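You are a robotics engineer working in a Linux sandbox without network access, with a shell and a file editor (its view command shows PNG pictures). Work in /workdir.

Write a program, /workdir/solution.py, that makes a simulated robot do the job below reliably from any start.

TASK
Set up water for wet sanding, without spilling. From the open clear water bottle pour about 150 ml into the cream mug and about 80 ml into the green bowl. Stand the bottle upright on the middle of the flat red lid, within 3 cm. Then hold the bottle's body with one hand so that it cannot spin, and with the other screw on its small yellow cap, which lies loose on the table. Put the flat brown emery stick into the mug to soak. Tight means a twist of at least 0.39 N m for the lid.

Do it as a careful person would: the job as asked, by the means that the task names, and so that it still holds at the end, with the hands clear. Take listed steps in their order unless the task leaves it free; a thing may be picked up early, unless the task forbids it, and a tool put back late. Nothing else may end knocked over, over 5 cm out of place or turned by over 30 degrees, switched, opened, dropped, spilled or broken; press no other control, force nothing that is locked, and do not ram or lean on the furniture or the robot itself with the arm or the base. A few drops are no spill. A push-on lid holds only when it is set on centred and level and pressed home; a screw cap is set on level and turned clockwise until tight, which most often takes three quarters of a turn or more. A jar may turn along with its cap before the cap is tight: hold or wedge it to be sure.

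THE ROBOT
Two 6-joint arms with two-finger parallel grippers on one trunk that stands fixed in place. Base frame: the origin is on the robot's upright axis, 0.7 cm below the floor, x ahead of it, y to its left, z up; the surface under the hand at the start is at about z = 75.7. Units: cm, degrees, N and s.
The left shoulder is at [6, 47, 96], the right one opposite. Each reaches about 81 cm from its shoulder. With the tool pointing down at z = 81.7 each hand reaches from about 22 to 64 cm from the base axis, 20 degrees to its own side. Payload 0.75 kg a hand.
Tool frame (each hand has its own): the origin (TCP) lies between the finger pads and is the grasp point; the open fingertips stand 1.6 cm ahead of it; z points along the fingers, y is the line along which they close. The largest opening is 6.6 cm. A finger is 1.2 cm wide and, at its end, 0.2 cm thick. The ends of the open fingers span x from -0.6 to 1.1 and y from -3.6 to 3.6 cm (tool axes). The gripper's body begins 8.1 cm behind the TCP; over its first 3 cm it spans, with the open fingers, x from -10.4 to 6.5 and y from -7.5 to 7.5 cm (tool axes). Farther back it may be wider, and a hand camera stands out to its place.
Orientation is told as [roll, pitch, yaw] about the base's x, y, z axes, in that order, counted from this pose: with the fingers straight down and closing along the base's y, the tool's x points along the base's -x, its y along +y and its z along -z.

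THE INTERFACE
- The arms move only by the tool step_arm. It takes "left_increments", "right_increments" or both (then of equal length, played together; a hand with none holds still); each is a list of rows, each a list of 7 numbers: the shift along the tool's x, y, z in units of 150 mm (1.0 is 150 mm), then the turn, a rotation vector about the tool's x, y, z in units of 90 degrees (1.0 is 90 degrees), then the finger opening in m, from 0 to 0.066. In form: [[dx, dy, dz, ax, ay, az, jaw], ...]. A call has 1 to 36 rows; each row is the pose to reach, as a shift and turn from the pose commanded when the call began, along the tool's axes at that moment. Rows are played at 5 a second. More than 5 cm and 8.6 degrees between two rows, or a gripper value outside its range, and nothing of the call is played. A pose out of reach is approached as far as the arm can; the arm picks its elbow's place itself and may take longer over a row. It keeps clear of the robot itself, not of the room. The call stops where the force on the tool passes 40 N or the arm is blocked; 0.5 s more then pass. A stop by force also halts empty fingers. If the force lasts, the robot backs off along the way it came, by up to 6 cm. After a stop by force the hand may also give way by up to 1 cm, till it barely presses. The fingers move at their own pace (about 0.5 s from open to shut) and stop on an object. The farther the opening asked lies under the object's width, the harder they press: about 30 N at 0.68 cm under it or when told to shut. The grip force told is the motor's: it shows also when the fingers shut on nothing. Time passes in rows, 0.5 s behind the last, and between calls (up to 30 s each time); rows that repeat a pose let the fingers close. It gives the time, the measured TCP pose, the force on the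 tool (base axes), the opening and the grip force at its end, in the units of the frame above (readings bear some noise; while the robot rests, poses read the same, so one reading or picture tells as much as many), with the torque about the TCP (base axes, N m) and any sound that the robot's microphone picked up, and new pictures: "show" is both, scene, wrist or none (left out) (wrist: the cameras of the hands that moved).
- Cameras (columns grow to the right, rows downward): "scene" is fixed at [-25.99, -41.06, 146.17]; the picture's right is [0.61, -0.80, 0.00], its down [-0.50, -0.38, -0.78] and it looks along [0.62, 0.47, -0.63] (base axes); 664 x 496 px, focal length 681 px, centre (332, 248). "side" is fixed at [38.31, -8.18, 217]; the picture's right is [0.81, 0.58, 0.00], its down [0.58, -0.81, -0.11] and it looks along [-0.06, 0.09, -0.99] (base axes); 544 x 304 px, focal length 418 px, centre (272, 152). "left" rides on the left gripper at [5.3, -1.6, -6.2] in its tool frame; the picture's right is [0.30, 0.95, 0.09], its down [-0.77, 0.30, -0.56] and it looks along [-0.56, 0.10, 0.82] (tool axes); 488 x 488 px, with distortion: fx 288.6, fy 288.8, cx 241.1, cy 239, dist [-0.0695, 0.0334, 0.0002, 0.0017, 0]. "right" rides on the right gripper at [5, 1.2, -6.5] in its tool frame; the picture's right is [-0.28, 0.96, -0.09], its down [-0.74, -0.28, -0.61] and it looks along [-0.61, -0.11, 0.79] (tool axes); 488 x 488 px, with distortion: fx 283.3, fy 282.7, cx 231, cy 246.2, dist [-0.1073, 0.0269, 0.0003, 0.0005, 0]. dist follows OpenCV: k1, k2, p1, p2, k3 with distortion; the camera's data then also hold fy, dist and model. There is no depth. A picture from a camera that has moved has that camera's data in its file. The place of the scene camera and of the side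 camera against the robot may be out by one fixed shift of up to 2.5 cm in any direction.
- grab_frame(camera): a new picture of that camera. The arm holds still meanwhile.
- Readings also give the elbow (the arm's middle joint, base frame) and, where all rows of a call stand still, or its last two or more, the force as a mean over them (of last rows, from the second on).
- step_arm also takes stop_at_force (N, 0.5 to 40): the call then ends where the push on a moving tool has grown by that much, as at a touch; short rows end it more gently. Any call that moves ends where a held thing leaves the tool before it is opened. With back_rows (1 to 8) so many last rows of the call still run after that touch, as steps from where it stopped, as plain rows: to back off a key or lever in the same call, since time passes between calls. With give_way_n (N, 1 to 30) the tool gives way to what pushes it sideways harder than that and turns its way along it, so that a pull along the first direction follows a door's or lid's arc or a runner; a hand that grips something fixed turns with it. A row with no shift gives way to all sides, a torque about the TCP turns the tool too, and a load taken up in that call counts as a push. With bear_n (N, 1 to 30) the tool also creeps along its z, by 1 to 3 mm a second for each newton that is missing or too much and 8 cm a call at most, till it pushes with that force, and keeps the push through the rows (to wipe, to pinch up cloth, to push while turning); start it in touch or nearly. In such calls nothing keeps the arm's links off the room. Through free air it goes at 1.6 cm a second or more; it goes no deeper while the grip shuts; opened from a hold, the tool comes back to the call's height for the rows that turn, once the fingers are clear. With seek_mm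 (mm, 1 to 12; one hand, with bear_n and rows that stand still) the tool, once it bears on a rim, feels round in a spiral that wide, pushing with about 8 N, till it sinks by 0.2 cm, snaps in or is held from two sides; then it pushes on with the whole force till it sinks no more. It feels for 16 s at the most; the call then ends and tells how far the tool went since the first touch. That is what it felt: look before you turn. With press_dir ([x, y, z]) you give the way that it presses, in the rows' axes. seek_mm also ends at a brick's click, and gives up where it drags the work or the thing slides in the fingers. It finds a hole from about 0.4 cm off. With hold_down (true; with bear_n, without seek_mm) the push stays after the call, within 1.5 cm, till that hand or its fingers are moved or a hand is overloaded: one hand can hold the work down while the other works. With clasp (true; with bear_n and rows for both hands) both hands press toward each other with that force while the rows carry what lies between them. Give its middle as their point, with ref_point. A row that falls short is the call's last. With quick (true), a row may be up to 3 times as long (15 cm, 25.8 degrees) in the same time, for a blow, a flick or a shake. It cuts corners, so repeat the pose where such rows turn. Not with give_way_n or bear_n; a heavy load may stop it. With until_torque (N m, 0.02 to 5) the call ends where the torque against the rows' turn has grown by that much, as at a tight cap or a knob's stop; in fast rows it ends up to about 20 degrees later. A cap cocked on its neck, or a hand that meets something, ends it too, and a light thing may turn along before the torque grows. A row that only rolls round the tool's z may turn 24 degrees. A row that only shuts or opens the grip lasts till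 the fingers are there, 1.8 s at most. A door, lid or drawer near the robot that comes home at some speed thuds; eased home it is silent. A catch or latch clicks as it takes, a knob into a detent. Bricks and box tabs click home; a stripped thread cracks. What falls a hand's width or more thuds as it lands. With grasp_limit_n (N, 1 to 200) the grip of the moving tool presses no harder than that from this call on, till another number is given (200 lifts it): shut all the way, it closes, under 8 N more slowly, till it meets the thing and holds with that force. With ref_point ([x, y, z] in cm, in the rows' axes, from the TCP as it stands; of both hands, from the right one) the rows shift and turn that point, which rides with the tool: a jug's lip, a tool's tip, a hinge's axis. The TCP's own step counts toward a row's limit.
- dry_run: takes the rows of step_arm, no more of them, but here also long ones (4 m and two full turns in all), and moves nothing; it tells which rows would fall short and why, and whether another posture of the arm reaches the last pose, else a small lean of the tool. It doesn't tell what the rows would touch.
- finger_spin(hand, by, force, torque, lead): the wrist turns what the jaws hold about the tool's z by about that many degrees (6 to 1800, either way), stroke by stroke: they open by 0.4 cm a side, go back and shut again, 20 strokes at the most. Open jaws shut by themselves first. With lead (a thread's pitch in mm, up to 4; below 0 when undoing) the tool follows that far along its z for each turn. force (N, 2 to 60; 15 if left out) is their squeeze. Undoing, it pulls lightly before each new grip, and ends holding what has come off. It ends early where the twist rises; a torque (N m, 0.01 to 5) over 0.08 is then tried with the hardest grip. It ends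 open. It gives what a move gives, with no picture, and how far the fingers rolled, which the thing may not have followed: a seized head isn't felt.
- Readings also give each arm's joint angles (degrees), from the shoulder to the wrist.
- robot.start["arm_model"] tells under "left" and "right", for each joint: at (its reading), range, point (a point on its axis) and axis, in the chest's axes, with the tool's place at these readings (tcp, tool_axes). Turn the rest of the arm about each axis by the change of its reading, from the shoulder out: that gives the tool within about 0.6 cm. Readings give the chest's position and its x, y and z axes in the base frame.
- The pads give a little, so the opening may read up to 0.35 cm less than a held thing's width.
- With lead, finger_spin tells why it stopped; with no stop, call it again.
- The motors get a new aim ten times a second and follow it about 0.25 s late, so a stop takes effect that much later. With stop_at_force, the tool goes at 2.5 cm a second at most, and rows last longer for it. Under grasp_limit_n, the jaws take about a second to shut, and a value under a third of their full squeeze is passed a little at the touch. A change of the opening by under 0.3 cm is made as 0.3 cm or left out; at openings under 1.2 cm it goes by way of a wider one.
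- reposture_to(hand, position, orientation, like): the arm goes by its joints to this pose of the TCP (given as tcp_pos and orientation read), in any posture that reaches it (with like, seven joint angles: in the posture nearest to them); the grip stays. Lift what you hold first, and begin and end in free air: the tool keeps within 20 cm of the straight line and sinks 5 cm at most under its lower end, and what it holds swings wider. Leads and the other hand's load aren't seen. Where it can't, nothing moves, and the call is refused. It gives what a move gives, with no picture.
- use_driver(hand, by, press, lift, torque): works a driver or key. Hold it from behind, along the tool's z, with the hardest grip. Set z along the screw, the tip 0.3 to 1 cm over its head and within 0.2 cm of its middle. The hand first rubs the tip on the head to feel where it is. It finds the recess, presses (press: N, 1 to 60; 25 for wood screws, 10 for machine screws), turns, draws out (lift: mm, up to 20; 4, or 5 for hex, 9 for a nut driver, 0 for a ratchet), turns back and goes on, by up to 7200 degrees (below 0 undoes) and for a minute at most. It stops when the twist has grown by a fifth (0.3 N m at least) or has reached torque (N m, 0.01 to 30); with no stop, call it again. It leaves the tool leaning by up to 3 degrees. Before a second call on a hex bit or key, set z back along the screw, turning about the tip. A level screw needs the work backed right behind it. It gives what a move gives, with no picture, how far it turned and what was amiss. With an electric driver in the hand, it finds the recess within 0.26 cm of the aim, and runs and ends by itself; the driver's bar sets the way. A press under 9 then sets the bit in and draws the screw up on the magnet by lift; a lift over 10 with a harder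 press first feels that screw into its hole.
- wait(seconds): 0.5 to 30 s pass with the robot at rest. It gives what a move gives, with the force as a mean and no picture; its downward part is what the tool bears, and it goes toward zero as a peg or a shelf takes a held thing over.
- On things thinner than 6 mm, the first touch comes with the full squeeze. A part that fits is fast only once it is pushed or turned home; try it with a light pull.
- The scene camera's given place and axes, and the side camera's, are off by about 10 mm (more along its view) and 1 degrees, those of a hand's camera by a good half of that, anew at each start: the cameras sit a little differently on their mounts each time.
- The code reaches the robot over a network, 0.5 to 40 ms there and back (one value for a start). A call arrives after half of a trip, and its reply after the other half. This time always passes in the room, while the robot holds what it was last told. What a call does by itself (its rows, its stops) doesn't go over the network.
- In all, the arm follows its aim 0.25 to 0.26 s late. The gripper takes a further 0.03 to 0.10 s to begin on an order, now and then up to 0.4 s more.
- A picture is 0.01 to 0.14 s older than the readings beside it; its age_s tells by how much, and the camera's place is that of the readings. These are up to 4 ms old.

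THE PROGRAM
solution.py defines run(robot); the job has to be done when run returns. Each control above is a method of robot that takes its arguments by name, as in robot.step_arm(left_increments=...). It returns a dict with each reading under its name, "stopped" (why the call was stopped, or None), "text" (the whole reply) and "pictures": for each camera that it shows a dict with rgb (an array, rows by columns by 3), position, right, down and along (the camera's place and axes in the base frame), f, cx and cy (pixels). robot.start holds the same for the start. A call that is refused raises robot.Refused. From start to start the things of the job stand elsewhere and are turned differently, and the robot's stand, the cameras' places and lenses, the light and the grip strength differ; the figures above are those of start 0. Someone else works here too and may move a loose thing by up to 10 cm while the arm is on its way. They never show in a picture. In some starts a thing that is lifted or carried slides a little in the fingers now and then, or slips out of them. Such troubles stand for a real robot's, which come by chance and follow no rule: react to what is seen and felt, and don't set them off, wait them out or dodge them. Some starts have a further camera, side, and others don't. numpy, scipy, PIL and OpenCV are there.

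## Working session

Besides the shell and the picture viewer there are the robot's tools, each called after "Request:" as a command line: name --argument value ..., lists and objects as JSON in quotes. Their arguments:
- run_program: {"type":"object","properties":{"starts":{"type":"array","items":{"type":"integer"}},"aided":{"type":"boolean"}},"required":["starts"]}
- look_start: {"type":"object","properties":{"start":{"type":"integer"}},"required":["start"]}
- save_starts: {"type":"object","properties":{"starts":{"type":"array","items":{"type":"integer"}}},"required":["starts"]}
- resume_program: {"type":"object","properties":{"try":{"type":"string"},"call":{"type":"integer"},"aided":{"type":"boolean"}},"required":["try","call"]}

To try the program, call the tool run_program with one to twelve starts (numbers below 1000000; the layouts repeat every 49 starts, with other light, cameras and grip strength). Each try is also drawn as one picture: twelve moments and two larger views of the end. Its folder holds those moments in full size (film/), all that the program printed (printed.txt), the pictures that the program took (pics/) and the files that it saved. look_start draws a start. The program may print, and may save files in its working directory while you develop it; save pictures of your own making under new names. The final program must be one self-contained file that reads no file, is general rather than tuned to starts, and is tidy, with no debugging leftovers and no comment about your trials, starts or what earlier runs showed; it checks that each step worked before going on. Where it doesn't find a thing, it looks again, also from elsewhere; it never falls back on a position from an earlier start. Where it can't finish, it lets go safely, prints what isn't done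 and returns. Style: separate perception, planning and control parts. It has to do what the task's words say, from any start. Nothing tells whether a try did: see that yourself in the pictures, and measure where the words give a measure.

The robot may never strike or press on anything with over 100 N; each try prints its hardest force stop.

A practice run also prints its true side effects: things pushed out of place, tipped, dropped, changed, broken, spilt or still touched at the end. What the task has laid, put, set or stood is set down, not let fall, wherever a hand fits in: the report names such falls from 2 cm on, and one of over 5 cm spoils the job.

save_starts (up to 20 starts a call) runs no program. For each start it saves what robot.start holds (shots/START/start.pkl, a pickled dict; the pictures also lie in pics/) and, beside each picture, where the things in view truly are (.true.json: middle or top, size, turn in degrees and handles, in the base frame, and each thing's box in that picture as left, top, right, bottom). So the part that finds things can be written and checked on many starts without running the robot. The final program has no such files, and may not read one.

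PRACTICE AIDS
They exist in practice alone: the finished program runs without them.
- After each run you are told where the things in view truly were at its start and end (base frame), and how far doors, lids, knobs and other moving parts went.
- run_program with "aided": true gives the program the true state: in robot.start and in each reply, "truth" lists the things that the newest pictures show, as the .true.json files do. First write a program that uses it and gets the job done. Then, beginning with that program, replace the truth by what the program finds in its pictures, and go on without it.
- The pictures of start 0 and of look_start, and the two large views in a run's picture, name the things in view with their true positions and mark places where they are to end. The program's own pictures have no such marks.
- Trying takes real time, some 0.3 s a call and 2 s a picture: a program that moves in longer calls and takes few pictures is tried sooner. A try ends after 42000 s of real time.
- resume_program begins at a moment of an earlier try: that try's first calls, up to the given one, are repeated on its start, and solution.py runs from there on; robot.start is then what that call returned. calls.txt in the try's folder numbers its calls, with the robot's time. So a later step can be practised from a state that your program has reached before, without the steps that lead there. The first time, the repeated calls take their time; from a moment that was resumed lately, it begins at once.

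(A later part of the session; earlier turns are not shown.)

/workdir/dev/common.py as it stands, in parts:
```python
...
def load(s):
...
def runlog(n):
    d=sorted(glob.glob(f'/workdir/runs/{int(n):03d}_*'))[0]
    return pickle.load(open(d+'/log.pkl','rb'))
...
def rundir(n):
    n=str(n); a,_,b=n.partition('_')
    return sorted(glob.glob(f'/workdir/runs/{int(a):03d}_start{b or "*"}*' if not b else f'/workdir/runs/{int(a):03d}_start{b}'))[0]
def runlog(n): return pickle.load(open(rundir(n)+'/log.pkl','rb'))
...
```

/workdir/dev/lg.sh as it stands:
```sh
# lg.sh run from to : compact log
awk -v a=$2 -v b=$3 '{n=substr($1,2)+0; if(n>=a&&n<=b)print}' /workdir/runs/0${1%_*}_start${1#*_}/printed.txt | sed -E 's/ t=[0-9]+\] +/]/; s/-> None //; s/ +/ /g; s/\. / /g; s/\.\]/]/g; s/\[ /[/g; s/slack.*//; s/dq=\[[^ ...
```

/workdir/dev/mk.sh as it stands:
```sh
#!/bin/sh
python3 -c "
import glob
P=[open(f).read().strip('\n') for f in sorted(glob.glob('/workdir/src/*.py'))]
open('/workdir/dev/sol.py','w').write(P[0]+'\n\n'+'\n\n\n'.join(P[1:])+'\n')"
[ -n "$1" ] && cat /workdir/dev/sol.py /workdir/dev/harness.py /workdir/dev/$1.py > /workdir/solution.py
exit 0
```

View /tmp/a.png

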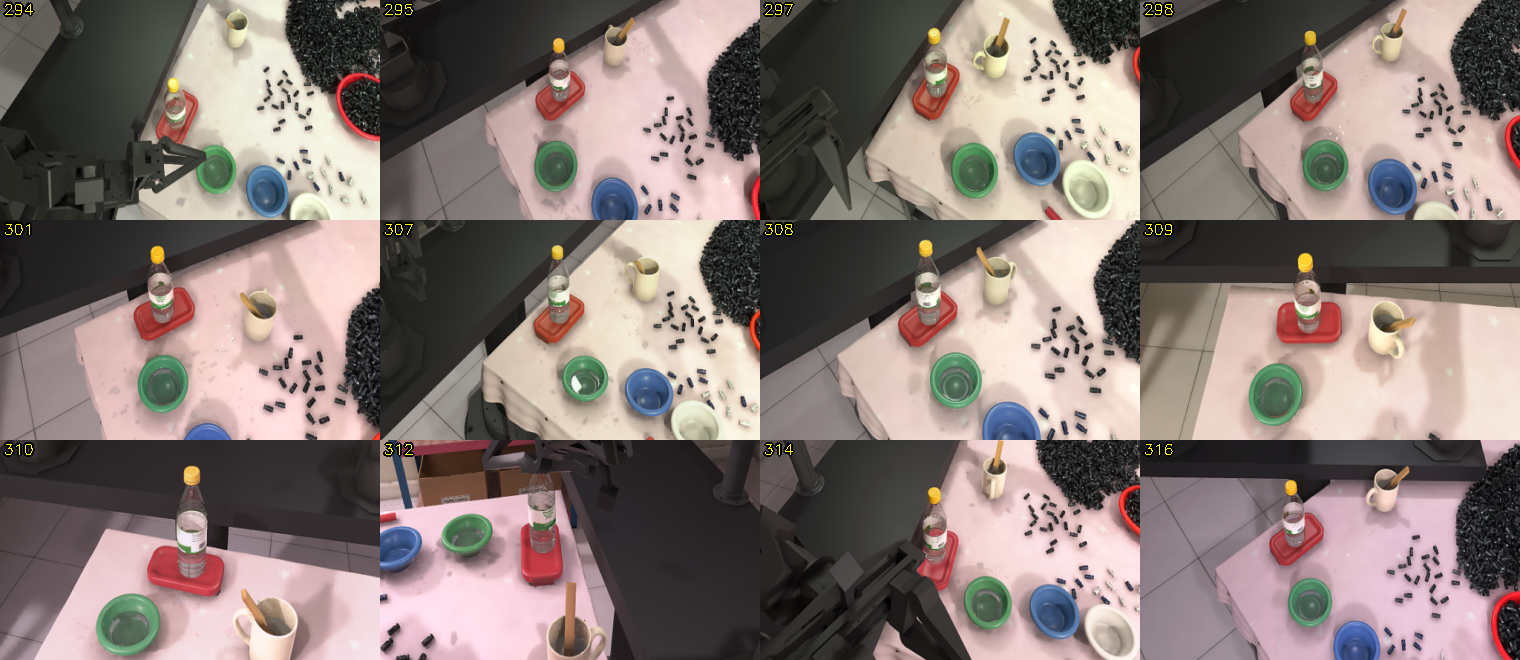

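```bash
cd /workdir/dev; python3 - <<'EOF'
from w1 import *
from numpy.linalg import norm
for r,k in (('31_312','bowl'),('31_294','lid')):
    N=pickle.load(open(rundir(r)+'/notes.pkl','rb')); L=runlog(r); last=None
    for i,n in N:
        p=n['places'][k][:2]
        if last is None or norm(p-last)>.2: print(r,i,L[i][1]['tag'],p.round(1)); last=p
EOF
grep -E "glance|find\(.*->" ../runs/031_start312/printed.txt | sed -E 's/ t=[0-9]+\] +/ /; s/ -> .*(bowl \[[^]]*\] [a-z0-9]*);.*/ \1/' | cut -c1-80 | tr '\n' '|'; echo;  grep -E "glance|find\(.*->" ../runs/031_start294/printed.txt | sed -E 's/ t=[0-9]+\] +/ /; s/ -> .*(lid \[[^]]*\] [a-z0-9]*);.*/ \1/' | cut -c1-80 | tr '\n' '|'
```

```text
31_312 27 survey [48.2 -9.5]
31_312 380 soak_stick/bring:stick:mug/glance:mug [46.9 -9.5]
31_294 27 survey [ 26.  -11.3]
31_294 363 stand_bottle/bring:bottle:lid/glance:lid [ 27.  -11.4]
[32 glance(left, bottle) bowl [48.2 -9.5 75.4] ri9sc6si9|[34 glance(left, bottle) bowl [48.2 -9.5 75.4] ri9sc6si9|[42 glance(left, mug) bowl [48.2 -9.5 75.4] ri9sc9si9|[46 find(mug) bowl [48.2 -9.5 75.4] |[49 glance(right, mug) bowl [48.2 -9.5 75.4] |[155 glance(right, bottle) bowl [48.2 -9.5 75.4] sc7si8|[157 glance(right, bottle) bowl [48.2 -9.5 75.4] sc7si8|[166 glance(right, bowl) bowl [48.2 -9.5 75.4] sc9si7|[170 find(bowl) bowl [48.2 -9.5 75.4] le9sc6si7|[173 glance(left, bowl) bowl [48.2 -9.6 75.4] le9|[238 glance(right, lid) bowl [48.2 -9.5 75.4] sc9si9|[242 find(lid) bowl [48.2 -9.5 75.4] |[255 glance(right, bottle) bowl [48.2 -9.5 75.4] sc9si9|[261 glance(left, cap) bowl [48.2 -9.5 75.4] sc9si10|[263 glance(left, cap) bowl [48.2 -9.5 75.4] sc9si10|[271 glance(left, bottle) bowl [48.2 -9.5 75.4] le8sc9si9|[298 glance(left, bottle) bowl [48.2 -9.5 75.4] sc5si9|[300 glance(left, bottle) bowl [48.2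 -9.5 75.4] sc5si9|[308 glance(right, bottle) bowl [48.2 -9.5 75.4] ri9sc8si9|[310 glance(right, bottle) bowl [48.2 -9.5 75.5] sc8si9ri7|[347 glance(left, bottle) bowl [48.2 -9.5 75.5] ri7sc5si10|[353 glance(right, stick) bowl [48.2 -9.5 75.5] sc9si9|[355 glance(right, stick) bowl [48.2 -9.5 75.5] sc9si9|[365 find(stick) bowl [48.2 -9.5 75.5] |[369 glance(right, stick) bowl [48.2 -9.5 75.5] ri4sc10si8|[371 glance(right, stick) bowl [48.2 -9.5 75.5] sc10si8|[380 glance(right, mug) bowl [46.9 -9.5 75.5] si8sc9|[384 find(mug) bowl [46.9 -9.5 75.5] |
[31 glance(left, bottle) lid [ 26.  -11.4  75.6] ri8sc8si5|[33 glance(left, bottle) lid [ 26.  -11.4  75.6] ri8sc8si5|[43 glance(left, mug) lid [ 26.  -11.4  75.6] ri8sc7si5|[47 find(mug) lid [ 26.  -11.4  75.6] |[51 glance(right, mug) lid [ 26.  -11.4  75.6] |[163 glance(right, bottle) lid [ 26.1 -11.4  75.6] sc7si5|[165 glance(right, bottle) lid [ 26.1 -11.4  75.6] sc7si5|[173 glance(right, bowl) lid [ 26.1 -11.4  75.6] sc6si5|[177 find(bowl) lid [ 26.  -11.4  75.6] |[180 glance(left, bowl) lid [ 26.  -11.4  75.6] |[231 glance(right, lid) lid [ 26.1 -11.4  75.6] si5|[235 find(lid) lid [ 26.  -11.4  75.6] le8si5|[246 glance(right, bottle) lid [ 26.  -11.4  75.6] le8|[253 glance(left, cap) lid [ 26.  -11.3  75.6] le6|[255 glance(left, cap) lid [ 26.  -11.3  75.6] le4|[264 glance(left, bottle) lid [ 26.  -11.3  75.6] si5|[294 glance(left, bottle) lid [ 26.  -11.3  75.6] sc7|[296 glance(left, bottle) lid [ 26.  -11.3  75.6] sc7|[306 glance(right, bottle) lid [ 26.  -11.3  75.6] sc6|[308 glance(right, bottle) lid [ 26.  -11.3  75.6] sc6ri4|[347 glance(left, bottle) lid [ 26.  -11.3  75.6] ri4sc8|[353 glance(right, bottle) lid [ 26.  -11.3  75.6] |[355 glance(right, bottle) lid [ 26.  -11.3  75.6] |[363 glance(right, lid) lid [ 27.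  -11.4  75.6] sc4si5|[367 find(lid) lid [ 26.9 -11.5  75.6] le7si6|[377 glance(right, bottle) lid [ 26.9 -11.5  75.6] le7|[382 glance(right, stick) lid [ 26.9 -11.5  75.5] le7|[384 glance(right, stick) lid [ 26.9 -11.5  75.5] le7|[404 glance(left, stick) lid [ 26.9 -11.4  75.5] sc7|[409 find(stick) lid [ 26.9 -11.4  75.5] |[413 glance(left, stick) lid [ 26.9 -11.4  75.5] sc8|[415 glance(left, stick) lid [ 26.9 -11.4  75.5] sc8|[424 glance(left, mug) lid [ 26.9 -11.4  75.5] le4sc7|[428 find(mug) lid [ 26.9 -11.4  75.5] le4|
```

```bash
cd /workdir/dev; sh lg.sh 31_312 347 378 'set_jaw\([3-6]|take\(stick, .\)$|bring|glance' | cut -c1-160; echo; sh lg.sh 31_294 288 378 'set_jaw\([0-6].*[24]\)|take|bring|stroke|travel|let_go' | cut -c1-150
```

```text
[347]stand_bottle()
[347]soak_stick()
[347]pick_up(stick, (8.3 right #5))
[348]l travel([10 -35 115 88 40 -123.4])  q=[9 -34 115 88 40 -123] F=[9.6, -1.0, 7.8] jaw=6.6 0.0 
[348]reach(right, stick, (8.3 right #5), 3.60)
[350]r travel([26.8 5.5 127.9 21.6 36.7 114 ])  q=[27 5 128 22 36 114] F=[0.9, -1.1, 6.2] jaw=3.62 0.0 
[354]r line([35.5 -25.8 80.2]) err=[0.01 0.04 0.03] [0 -0.2 -0.2] q=[29 16 128 29 26 108] F=[-9.5, -6.4, 5.7] jaw=3.62 0.0 
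[356]r line([35.5 -25.8 80.2]) err=[-0.04 0.12 0.02] [0.1 0.2 -0.1] q=[29 16 128 29 27 108] F=[-10.0, -3.7, 2.7] jaw=3.62 0.0 
[357]r line([35.8 -24.9 77.3]) err=[0.08 -0.02 0.09] [0.2 -0.1 0 ] q=[30 22 126 34 23 103] F=[-7.6, -6.6, 6.9] jaw=3.62 0.1 
[357]reach(right, stick, (8.3 right #5), 3.60) -> True 
[358]r set_jaw(0, 5) q=[30 22 126 34 23 103] F=[-8.0, -6.9, 4.0] jaw=0.0 1.4 
[358]grasp(right, stick) grip [5.75 0 1.92] 
[358]let_go(right)
[360]r line([35.7 -25.8 80.2]) err=[-0.14 0.08 -0.28] [-0.3 0.2 0.2] q=[30 17 127 29 27 108] F=[11.0, 7.7, -10.4] jaw=3.6 0.1 
[361]r line([35.2 -27.6 85.9]) err=[-0.06 -0 -0.12] [-0 0.5 0.1] q=[26 6 128 22 37 113] F=[-1.2, 0.3, -11.3] jaw=3.6 0.1 
[361]find(stick)
[362]r travel([12.2 -3.1 128.1 46 52.4 103.5])  q=[12 -3 128 46 52 103] F=[14.8, 5.9, -4.1] jaw=3.6 0.1 
[365]find(stick) bottle [29.2 -2.8 77.8] le9; 
[365]pick_up(stick, (7.4 right #3))
[365]reach(right, stick, (7.4 right #3), 3.60)
[366]r travel([22.5 12.4 128.4 59.7 31.7 75.6])  q=[23 12 128 59 31 76] F=[1.4, -1.6, 6.5] jaw=3.6 0.1 
[370]r line([38.9 -20.9 79.7]) err=[0.04 -0.07 0.06] [-0.1 -0.1 -0.2] q=[27 23 124 73 26 65] F=[-9.6, -6.6, 6.6] jaw=3.6 0.0 
[372]r line([38.8 -21 79.7]) err=[-0 0.11 0.09] [0.2 0 0.2] q=[27 23 124 73 27 64] F=[-1.4, 2.3, 3.6] jaw=3.6 0.1 
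[373]r line([39.3 -19.3 77.2]) err=[-0.05 -0.1 -0.07] [0 0 0.1] q=[29 29 122 80 25 59] F=[-9.5, -7.1, 8.0] jaw=3.6 0.0 
[373]reach(right, stick, (7.4 right #3), 3.60) -> True 
[374]r set_jaw(0, 5) q=[29 29 122 80 25 59] F=[-8.5, -5.7, 6.1] jaw=1.72 19.2 
[374]grasp(right, stick) grip [6.2 0 1.74] 
[375]r line([39.3 -19.4 84.2]) err=[-0.14 0.04 -0.47] [-0.3 0.4 0 ] q=[30 18 121 58 29 84] F=[-1.6, 1.0, -10.9] jaw=1.72 19.2 
[375]take(stick, .) -> (right,(2.5 right #47)) cpu 1.7
[377]r travel([72.9 38.2 75.3 6.4 -15.1 -6.7])  q=[73 38 75 7 -15 -8] F=[-6.6, -21.0, 1.9] jaw=1.72 18.9 

[288]cap_offset([26.2 -12.7 98.9]) -> [-0.09 -0.01 -0.17] 
[288]screw_cap()
[289]reach(left, bottle, (5.1 left #25), 6.60)
[290]l set_jaw(6.60, 1) q=[71 23 74 -0 36 4] F=[9.1, -22.3, 3.1] jaw=6.56 0.1 
[294]glance(left, bottle) -> True bottle [26.2 -12.7 78.1] le8sc7si6; 
[295]l line([26.2 -12.7 95.1]) err=[0.06 0.11 0.12] [-0 -0.5 0 ] q=[55 44 83 -65 -60 48] F=[-9.4, 15.3, 5.5] jaw=6.56 0.0 
[296]glance(left, bottle) -> True bottle [26.1 -12.8 78 ] le9; 
[297]l line([26.1 -12.8 95 ]) err=[-0.02 0.01 -0.04] [0.1 -0.2 0 ] q=[56 44 83 -64 -60 48] F=[-8.2, 15.2, 5.6] jaw=6.56 0.0 
[298]l line([26.1 -12.8 88.6]) err=[-0.13 -0.18 0.13] [0 0.1 0.1] q=[56 52 81 -61 -62 42] F=[-9.6, 13.7, 8.4] jaw=6.58 0.2 
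[299]l line([26.1 -12.8 88.6]) err=[-0.26 -0.06 0.02] [-0.4 -0.2 -0.1] q=[56 52 81 -61 -63 41] F=[1.4, -3.9, 3.8] jaw=6.58 0.5 
[300]l line([26.1 -12.8 88.6]) err=[0.1 0.03 0.03] [-0.1 0.2 -0.1] q=[56 52 81 -61 -63 42] F=[-11.0, 14.0, 5.7] jaw=6.56 0.1 
[300]reach(left, bottle, (5.1 left #25), 6.60) -> True 
[301]l set_jaw(0, 5) q=[56 52 81 -61 -63 42] F=[-7.7, 8.8, 6.1] jaw=5.5 18.5 
[301]reach(right, bottle, (4.4 right #3), 4.60)
[302]r set_jaw(4.60, 1) q=[10 -35 115 -70 40 95] F=[2.3, 2.7, -6.8] jaw=4.58 0.0 
[306]glance(right, bottle) -> True bottle [26.2 -12.3 78.1] ri7si7; 
[307]r line([26.2 -12.4 102.6]) err=[0.16 0.17 -0.16] [-0 -0.1 0.1] q=[60 7 88 0 82 31] F=[-7.4, -13.8, -6.3] jaw=4.58 0.1 
[308]glance(right, bottle) -> True bottle [26.2 -12.4 78.2] ri8; 
[309]r line([26.1 -12.4 102.7]) err=[0.01 -0.05 -0.2 ] [-0.5 0.3 -0.1] q=[60 6 88 0 82 31] F=[10.1, 14.5, 3.1] jaw=4.58 0.1 
[310]r line([26.1 -12.4 102.7]) err=[0.06 0.1 0.04] [0.3 -0.3 -0.1] q=[60 6 89 0 81 31] F=[10.4, 15.5, 4.6] jaw=4.58 0.0 
[311]r line([26.2 -12.4 100.7]) err=[-0.19 -0.08 0.2 ] [0.2 0 0.4] q=[60 8 90 0 81 31] F=[0.2, 1.2, 7.2] jaw=4.58 0.0 
[312]r line([26.2 -12.4 100.7]) err=[0.09 -0.07 -0.02] [-0.1 -0.2 -0.1] q=[60 8 90 0 80 31] F=[-7.6, -12.1, -3.7] jaw=4.58 0.0 
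[312]reach(right, bottle, (4.4 right #3), 4.60) -> True 
[325]r line([26.3 -12.4 100.5]) err=[0.02 0.03 -0.17] [-0.2 0.1 -0.3] q=[60 8 90 0 80 32] F=[9.2, 15.8, 3.0] jaw=3.98 0.1 
[331]STOP stopped in row 3 (right hand): the torque grew by the amount asked; the commanded pose is now the measured one
[335]STOP stopped in row 9 (right hand): the torque grew by the amount asked; the commanded pose is now the measured one
[338]r set_jaw(5.53) q=[61 8 90 0 80 30] F=[2.6, 4.4, 4.3] jaw=5.52 0.1 
[339]r line([26.1 -12.4 102.3]) err=[0.08 -0.01 0.63] [0.7 -0.4 0.2] q=[60 6 89 -0 81 30] F=[0.9, 1.7, -7.6] jaw=5.52 0.0 
[340]r line([26 -12.6 103.6]) err=[0.06 -0.05 0.08] [0.1 -0.2 0.3] q=[60 1 94 -0 75 30] F=[6.4, 11.1, 1.6] jaw=5.52 0.0 
[342]l set_jaw(6.60) q=[56 52 81 -62 -63 42] F=[0.0, -1.5, 0.3] jaw=6.58 0.1 
[343]l line([26 -12.8 95 ]) err=[-0.2 0.07 0.08] [0 -0.2 -0.5] q=[56 44 82 -65 -60 49] F=[8.1, -10.8, -10.1] jaw=6.58 0.2 
[344]l line([28.1 -7.2 95 ]) err=[-0.27 0.14 0.19] [-0.4 0.2 -0.6] q=[50 39 93 -68 -67 46] F=[10.7, -15.2, -8.7] jaw=6.58 0.2 
[347]glance(left, bottle) -> True bottle [26.5 -12.4 78.1] le8sc7si6; 
[347]stand_bottle()
[347]pick_up(bottle, (0.6 right #1))
[348]reach(right, bottle, (0.6 right #1), 6.60)
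[349]r set_jaw(6.60, 1) q=[9 -35 116 1 40 29] F=[8.2, 2.9, 7.2] jaw=6.6 0.0 
[353]glance(right, bottle) -> True bottle [26.5 -12.3 78 ] ri9sc8si5; 
[354]r line([26.5 -12.3 95 ]) err=[0.06 0.08 0.1 ] [0.1 -0.3 -0.2] q=[36 5 133 -88 -56 48] F=[-7.9, -8.6, 3.5] jaw=6.6 0.1 
[355]glance(right, bottle) -> True bottle [26.4 -12.3 77.9] ri9; 
[356]r line([26.4 -12.3 94.9]) err=[-0.16 0.03 0.1 ] [0 0.2 0.5] q=[36 5 133 -89 -57 48] F=[-4.7, 0.1, 4.3] jaw=6.6 0.0 
[357]r line([26.4 -12.3 87.9]) err=[0.11 0.06 0.01] [-0.1 0.1 -0.1] q=[36 18 134 -78 -58 31] F=[-0.8, 0.2, 7.0] jaw=6.6 0.1 
[357]reach(right, bottle, (0.6 right #1), 6.60) -> True 
[358]r set_jaw(0, 5) q=[36 18 135 -78 -58 30] F=[0.1, 0.9, 6.4] jaw=5.54 17.8 
[358]grasp(right, bottle) grip [0.06 0 10.06] 
[359]r line([26.7 -12.2 95 ]) err=[-0.18 -0.13 0.28] [0.4 -0.4 -0.2] q=[36 4 134 -87 -56 47] F=[0.4, 1.2, -12.3] jaw=5.54 18.3 
[363]glance(right, lid) -> False bottle [26.4 -12.3 77.9] ; 
[363]find(lid)
[367]find(lid) bottle [26.4 -12.3 77.9] ; 
[367]set_down(right, (0.2 right #2))
[370]r line([26.9 -11.9 88.8]) err=[-0.08 -0.02 -0.03] [0.1 0.1 -0.4] q=[36 17 131 -87 -58 39] F=[-0.1, 0.7, 5.1] jaw=5.54 17.7 
[371]r line([26.9 -11.9 86.8]) err=[0.18 0.28 1.16] [1.8 -0.1 -0.2] q=[36 19 130 -84 -59 35] F=[-7.7, -7.2, 17.3] jaw=5.52 17.7 
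[372]r set_jaw(6.60) q=[36 19 130 -84 -59 35] F=[1.1, -0.3, 1.0] jaw=6.6 0.1 
[373]r line([27 -11.9 95.2]) err=[0.02 -0.08 -0.19] [-0.2 0.6 0.1] q=[35 7 129 -94 -59 52] F=[0.1, 3.1, -11.0] jaw=6.6 0.0 
[374]r line([28.4 -17.7 95 ]) err=[-0.06 0 -0.15] [-0 0.3 0.1] q=[24 5 132 -101 -66 49] F=[12.2, 8.0, -8.8] jaw=6.6 0.1 
[377]glance(right, bottle) -> True bottle [27 -12.5 77.8] ri8; 
[377]soak_stick()
[377]pick_up(stick, (14.9 right #16))
[377]reach(right, stick, (14.9 right #16), 3.60)
[378]r set_jaw(3.60, 1) q=[24 5 132 -101 -67 49] F=[8.6, 5.9, -7.1] jaw=3.63 0.0 
```

```bash
cd /workdir/dev; sh mk.sh; wc -l sol.py; diff sol.py sol031.py && echo same; sed -n 1,200p sol.py
```

```text
1994 sol.py
same
"""Sets up water for wet sanding with two arms.

Water is poured from the bottle into the mug and the bowl, the bottle is stood on the red lid and capped, and the emery
stick is put into the mug.

Perception fits the things' outlines to pictures, and from these finds their places and the robot's own errors.
Planning chooses grips, views, postures and clear routes. Control plays them and checks each step.
"""

import copy
import itertools
from collections import namedtuple
from contextlib import suppress
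from functools import partial

import cv2
import numpy as np
from numpy.linalg import inv, norm
from scipy import ndimage
from scipy.sparse.csgraph import dijkstra
from scipy.spatial.transform import Rotation

# ---------------------------------------------------------------- the job and its things (cm, degrees, ml, N)

PORTIONS = {"mug": 150.0, "bowl": 80.0}
CAP_TORQUE = 0.48

NOMINAL_TABLE = 75.5
BENCH_EDGE, BENCH_TOP = 19.8, 83.6
BOTTLE_HEIGHT, LIP_RADIUS, LID_HEIGHT = 21.3, 1.1, 2.3
CAP_SEAT = 20.7

# Heights inside a vessel, from its floor to its mouth, and its radius there.
INSIDES = {"mug": np.array([[0.6, 3.2], [1.0, 3.45], [9.4, 3.55]]),
           "bowl": np.array([[0.35, 3.4], [0.5, 3.6], [1.5, 3.9], [2.5, 4.2], [3.9, 5.05]])}
# Weights of red, green and blue that tell a vessel's dry wall from water.
WALL_COLOURS = {"mug": [0.5, 0.5, -1.0], "bowl": [-0.25, 0.5, -0.25]}
# For how many pictures' time the level read goes on rising once the bottle tips back.
AFTERFLOWS = {"mug": 0.3, "bowl": 0.6}

# Half length, half width and corner radius of the room that a thing takes up, and its height.
BLOCKS = {"bottle": (0, 0, 3.3, 14.5), "mug": (0, 0, 4.0, 9.6), "bowl": (0, 0, 6.2, 4.5),
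          "lid": (5.6, 1.9, 3.0, 2.6), "cap": (0, 0, 1.5, 1.4), "stick": (7.9, 0.8, 0.1, 1.0)}
# Radius and height of the bottle's shoulder and of its neck.
BOTTLE_TOP = [(2.7, 17.5), (1.9, 22.0)]


# ---------------------------------------------------------------- geometry

EX, EY, EZ = np.eye(3)
TOOL_DOWN = np.diag([-1.0, 1.0, -1.0])
MIRROR = {"left": -1, "right": 1}
OTHER = {"left": "right", "right": "left"}


class Failed(Exception):
    """A step of the job could not be done."""


MISHAPS = (Failed, ValueError, cv2.error)


def unit(v):
    v = np.asarray(v, float)
    return v / np.maximum(norm(v, axis=-1, keepdims=True), 1e-12)


def turn(axis, degrees):
    """Rotation matrices about one axis, for one angle or an array of them."""
    x, y, z = unit(axis)
    k = np.array([[0, -z, y], [z, 0, -x], [-y, x, 0]])
    a = np.radians(degrees)[..., None, None]
    return np.eye(3) + np.sin(a) * k + (1 - np.cos(a)) * (k @ k)


def turn_by(vector):
    return Rotation.from_rotvec(vector, degrees=True).as_matrix()


def turn_of(matrix):
    return Rotation.from_matrix(matrix).as_rotvec(degrees=True)


def angle_between(a, b):
    return np.degrees(np.arctan2(norm(np.cross(a, b)), np.dot(a, b)))


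def turn_onto(a, b):
    """The shortest rotation that takes direction a to direction b."""
    return turn(np.cross(a, b), angle_between(a, b))


def heading(v):
    return np.degrees(np.arctan2(v[1], v[0]))


def pose(position=(0, 0, 0), axes=np.eye(3)):
    position, axes = np.asarray(position, float), np.asarray(axes, float)
    out = np.zeros(np.broadcast_shapes(position.shape[:-1], axes.shape[:-2]) + (4, 4))
    out[..., :3, :3], out[..., :3, 3], out[..., 3, 3] = axes, position, 1
    return out


def small_pose(x):
    """The pose given by a shift and a rotation vector."""
    return pose(x[..., :3], turn_by(x[..., 3:6]))


def small_vector(frame):
    return np.concatenate([frame[..., :3, 3], turn_of(frame[..., :3, :3])], axis=-1)


def shifted(frame, by):
    return pose(frame[..., :3, 3] + by, frame[..., :3, :3])


def carry(frame, points):
    """Points given in a frame (or in each of many), told in the frame's parent."""
    points = np.asarray(points, float)
    if points.ndim == 1:
        return frame[..., :3, :3] @ points + frame[..., :3, 3]
    return points @ np.swapaxes(frame[..., :3, :3], -1, -2) + frame[..., None, :3, 3]


def tool_axes(azimuth, pitch, roll=0.0):
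    """Fingers toward an azimuth, pitched down; with no roll the hand camera is underneath."""
    return turn(EZ, azimuth) @ turn(EY, 90.0 + pitch) @ turn(EZ, roll)


def spun(axis, degrees):
    return pose(axes=turn(axis, degrees))


def combinations(*choices):
    """One flat array for each list of choices, which together run through all their combinations."""
    return [grid.ravel() for grid in np.meshgrid(*choices, indexing="ij")]


def straight(a, b, step=2.0, step_degrees=5.0):
    """Poses on the straight way from a (left out) to b."""
    shift, spin = b[:3, 3] - a[:3, 3], turn_of(b[:3, :3] @ a[:3, :3].T)
    count = int(max(1, np.ceil(norm(shift) / step), np.ceil(norm(spin) / step_degrees)))
    t = np.arange(1, count + 1) / count
    return pose(a[:3, 3] + t[:, None] * shift, turn(spin, t * norm(spin)) @ a[:3, :3])


def through(frames, step=2.0, step_degrees=5.0):
    return np.concatenate([straight(a, b, step, step_degrees) for a, b in zip(frames, frames[1:])])


def circle(radius, height, count=48):
    a = np.linspace(0, 2 * np.pi, count, endpoint=False)
    return np.c_[radius * np.cos(a), radius * np.sin(a), np.full(count, height)]


def rounded_box(half_length, half_width, radius, height):
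    ring = circle(radius, height) @ turn(EZ, 1.0)
    return ring + np.sign(ring) * [half_length - radius, half_width - radius, 0]


def footprint_gap(points, stand, half_length, half_width, radius):
    """Level distance from points to a rounded rectangle."""
    over = np.abs((points[..., :2] - stand[:2, 3]) @ stand[:2, :2]) - [half_length, half_width]
    return np.hypot(np.maximum(over[..., 0], 0), np.maximum(over[..., 1], 0)) - radius


def ramp(value, low, high):
    return np.clip((value - low) / (high - low), 0, 1)


class Kinematics:
    """One arm: waist, shoulder, elbow and a roll-pitch-roll wrist."""

    def __init__(self, side, start):
        model = start["arm_model"][side]
        points = np.array(model["point"])
        self.mirror = MIRROR[side]
        self.shoulder = points[1] + np.round(start["chest position"], 1)
        upper = points[3] - points[1]
        self.upper, self.fore = norm(upper), norm(points[5] - points[3])
        self.hand = norm(model["tcp"] - points[5])
        outward = turn(EZ, self.mirror * model["at"][0]) @ EX
        self.crook = np.degrees(np.arctan2(upper @ outward, upper[2])) - model["at"][1]
        self.low, self.high = np.delete(model["range"], 2, axis=0).T

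    def links(self, q):
        """Elbow, wrist and tool pose for joint angles q."""
        q, m = np.moveaxis(np.asarray(q, float), -1, 0), self.mirror
        waist = turn(EZ, m * q[0])
        elbow = self.shoulder + (waist @ turn(EY, q[1] + self.crook))[..., 2] * self.upper
        forearm = waist @ turn(EY, q[1] + q[2])
        wrist = elbow + forearm[..., 2] * self.fore
        axes = forearm @ turn(EZ, m * q[3]) @ turn(EY, q[4]) @ turn(EZ, m * q[5])
        return elbow, wrist, pose(wrist + axes[..., 2] * self.hand, axes)

    def forward(self, q):
        return self.links(q)[2]

    def inverse(self, tool, bend):
        """Joint angles with the wrist bent to the side `bend` (+1 or -1); NaN where out of reach."""
```

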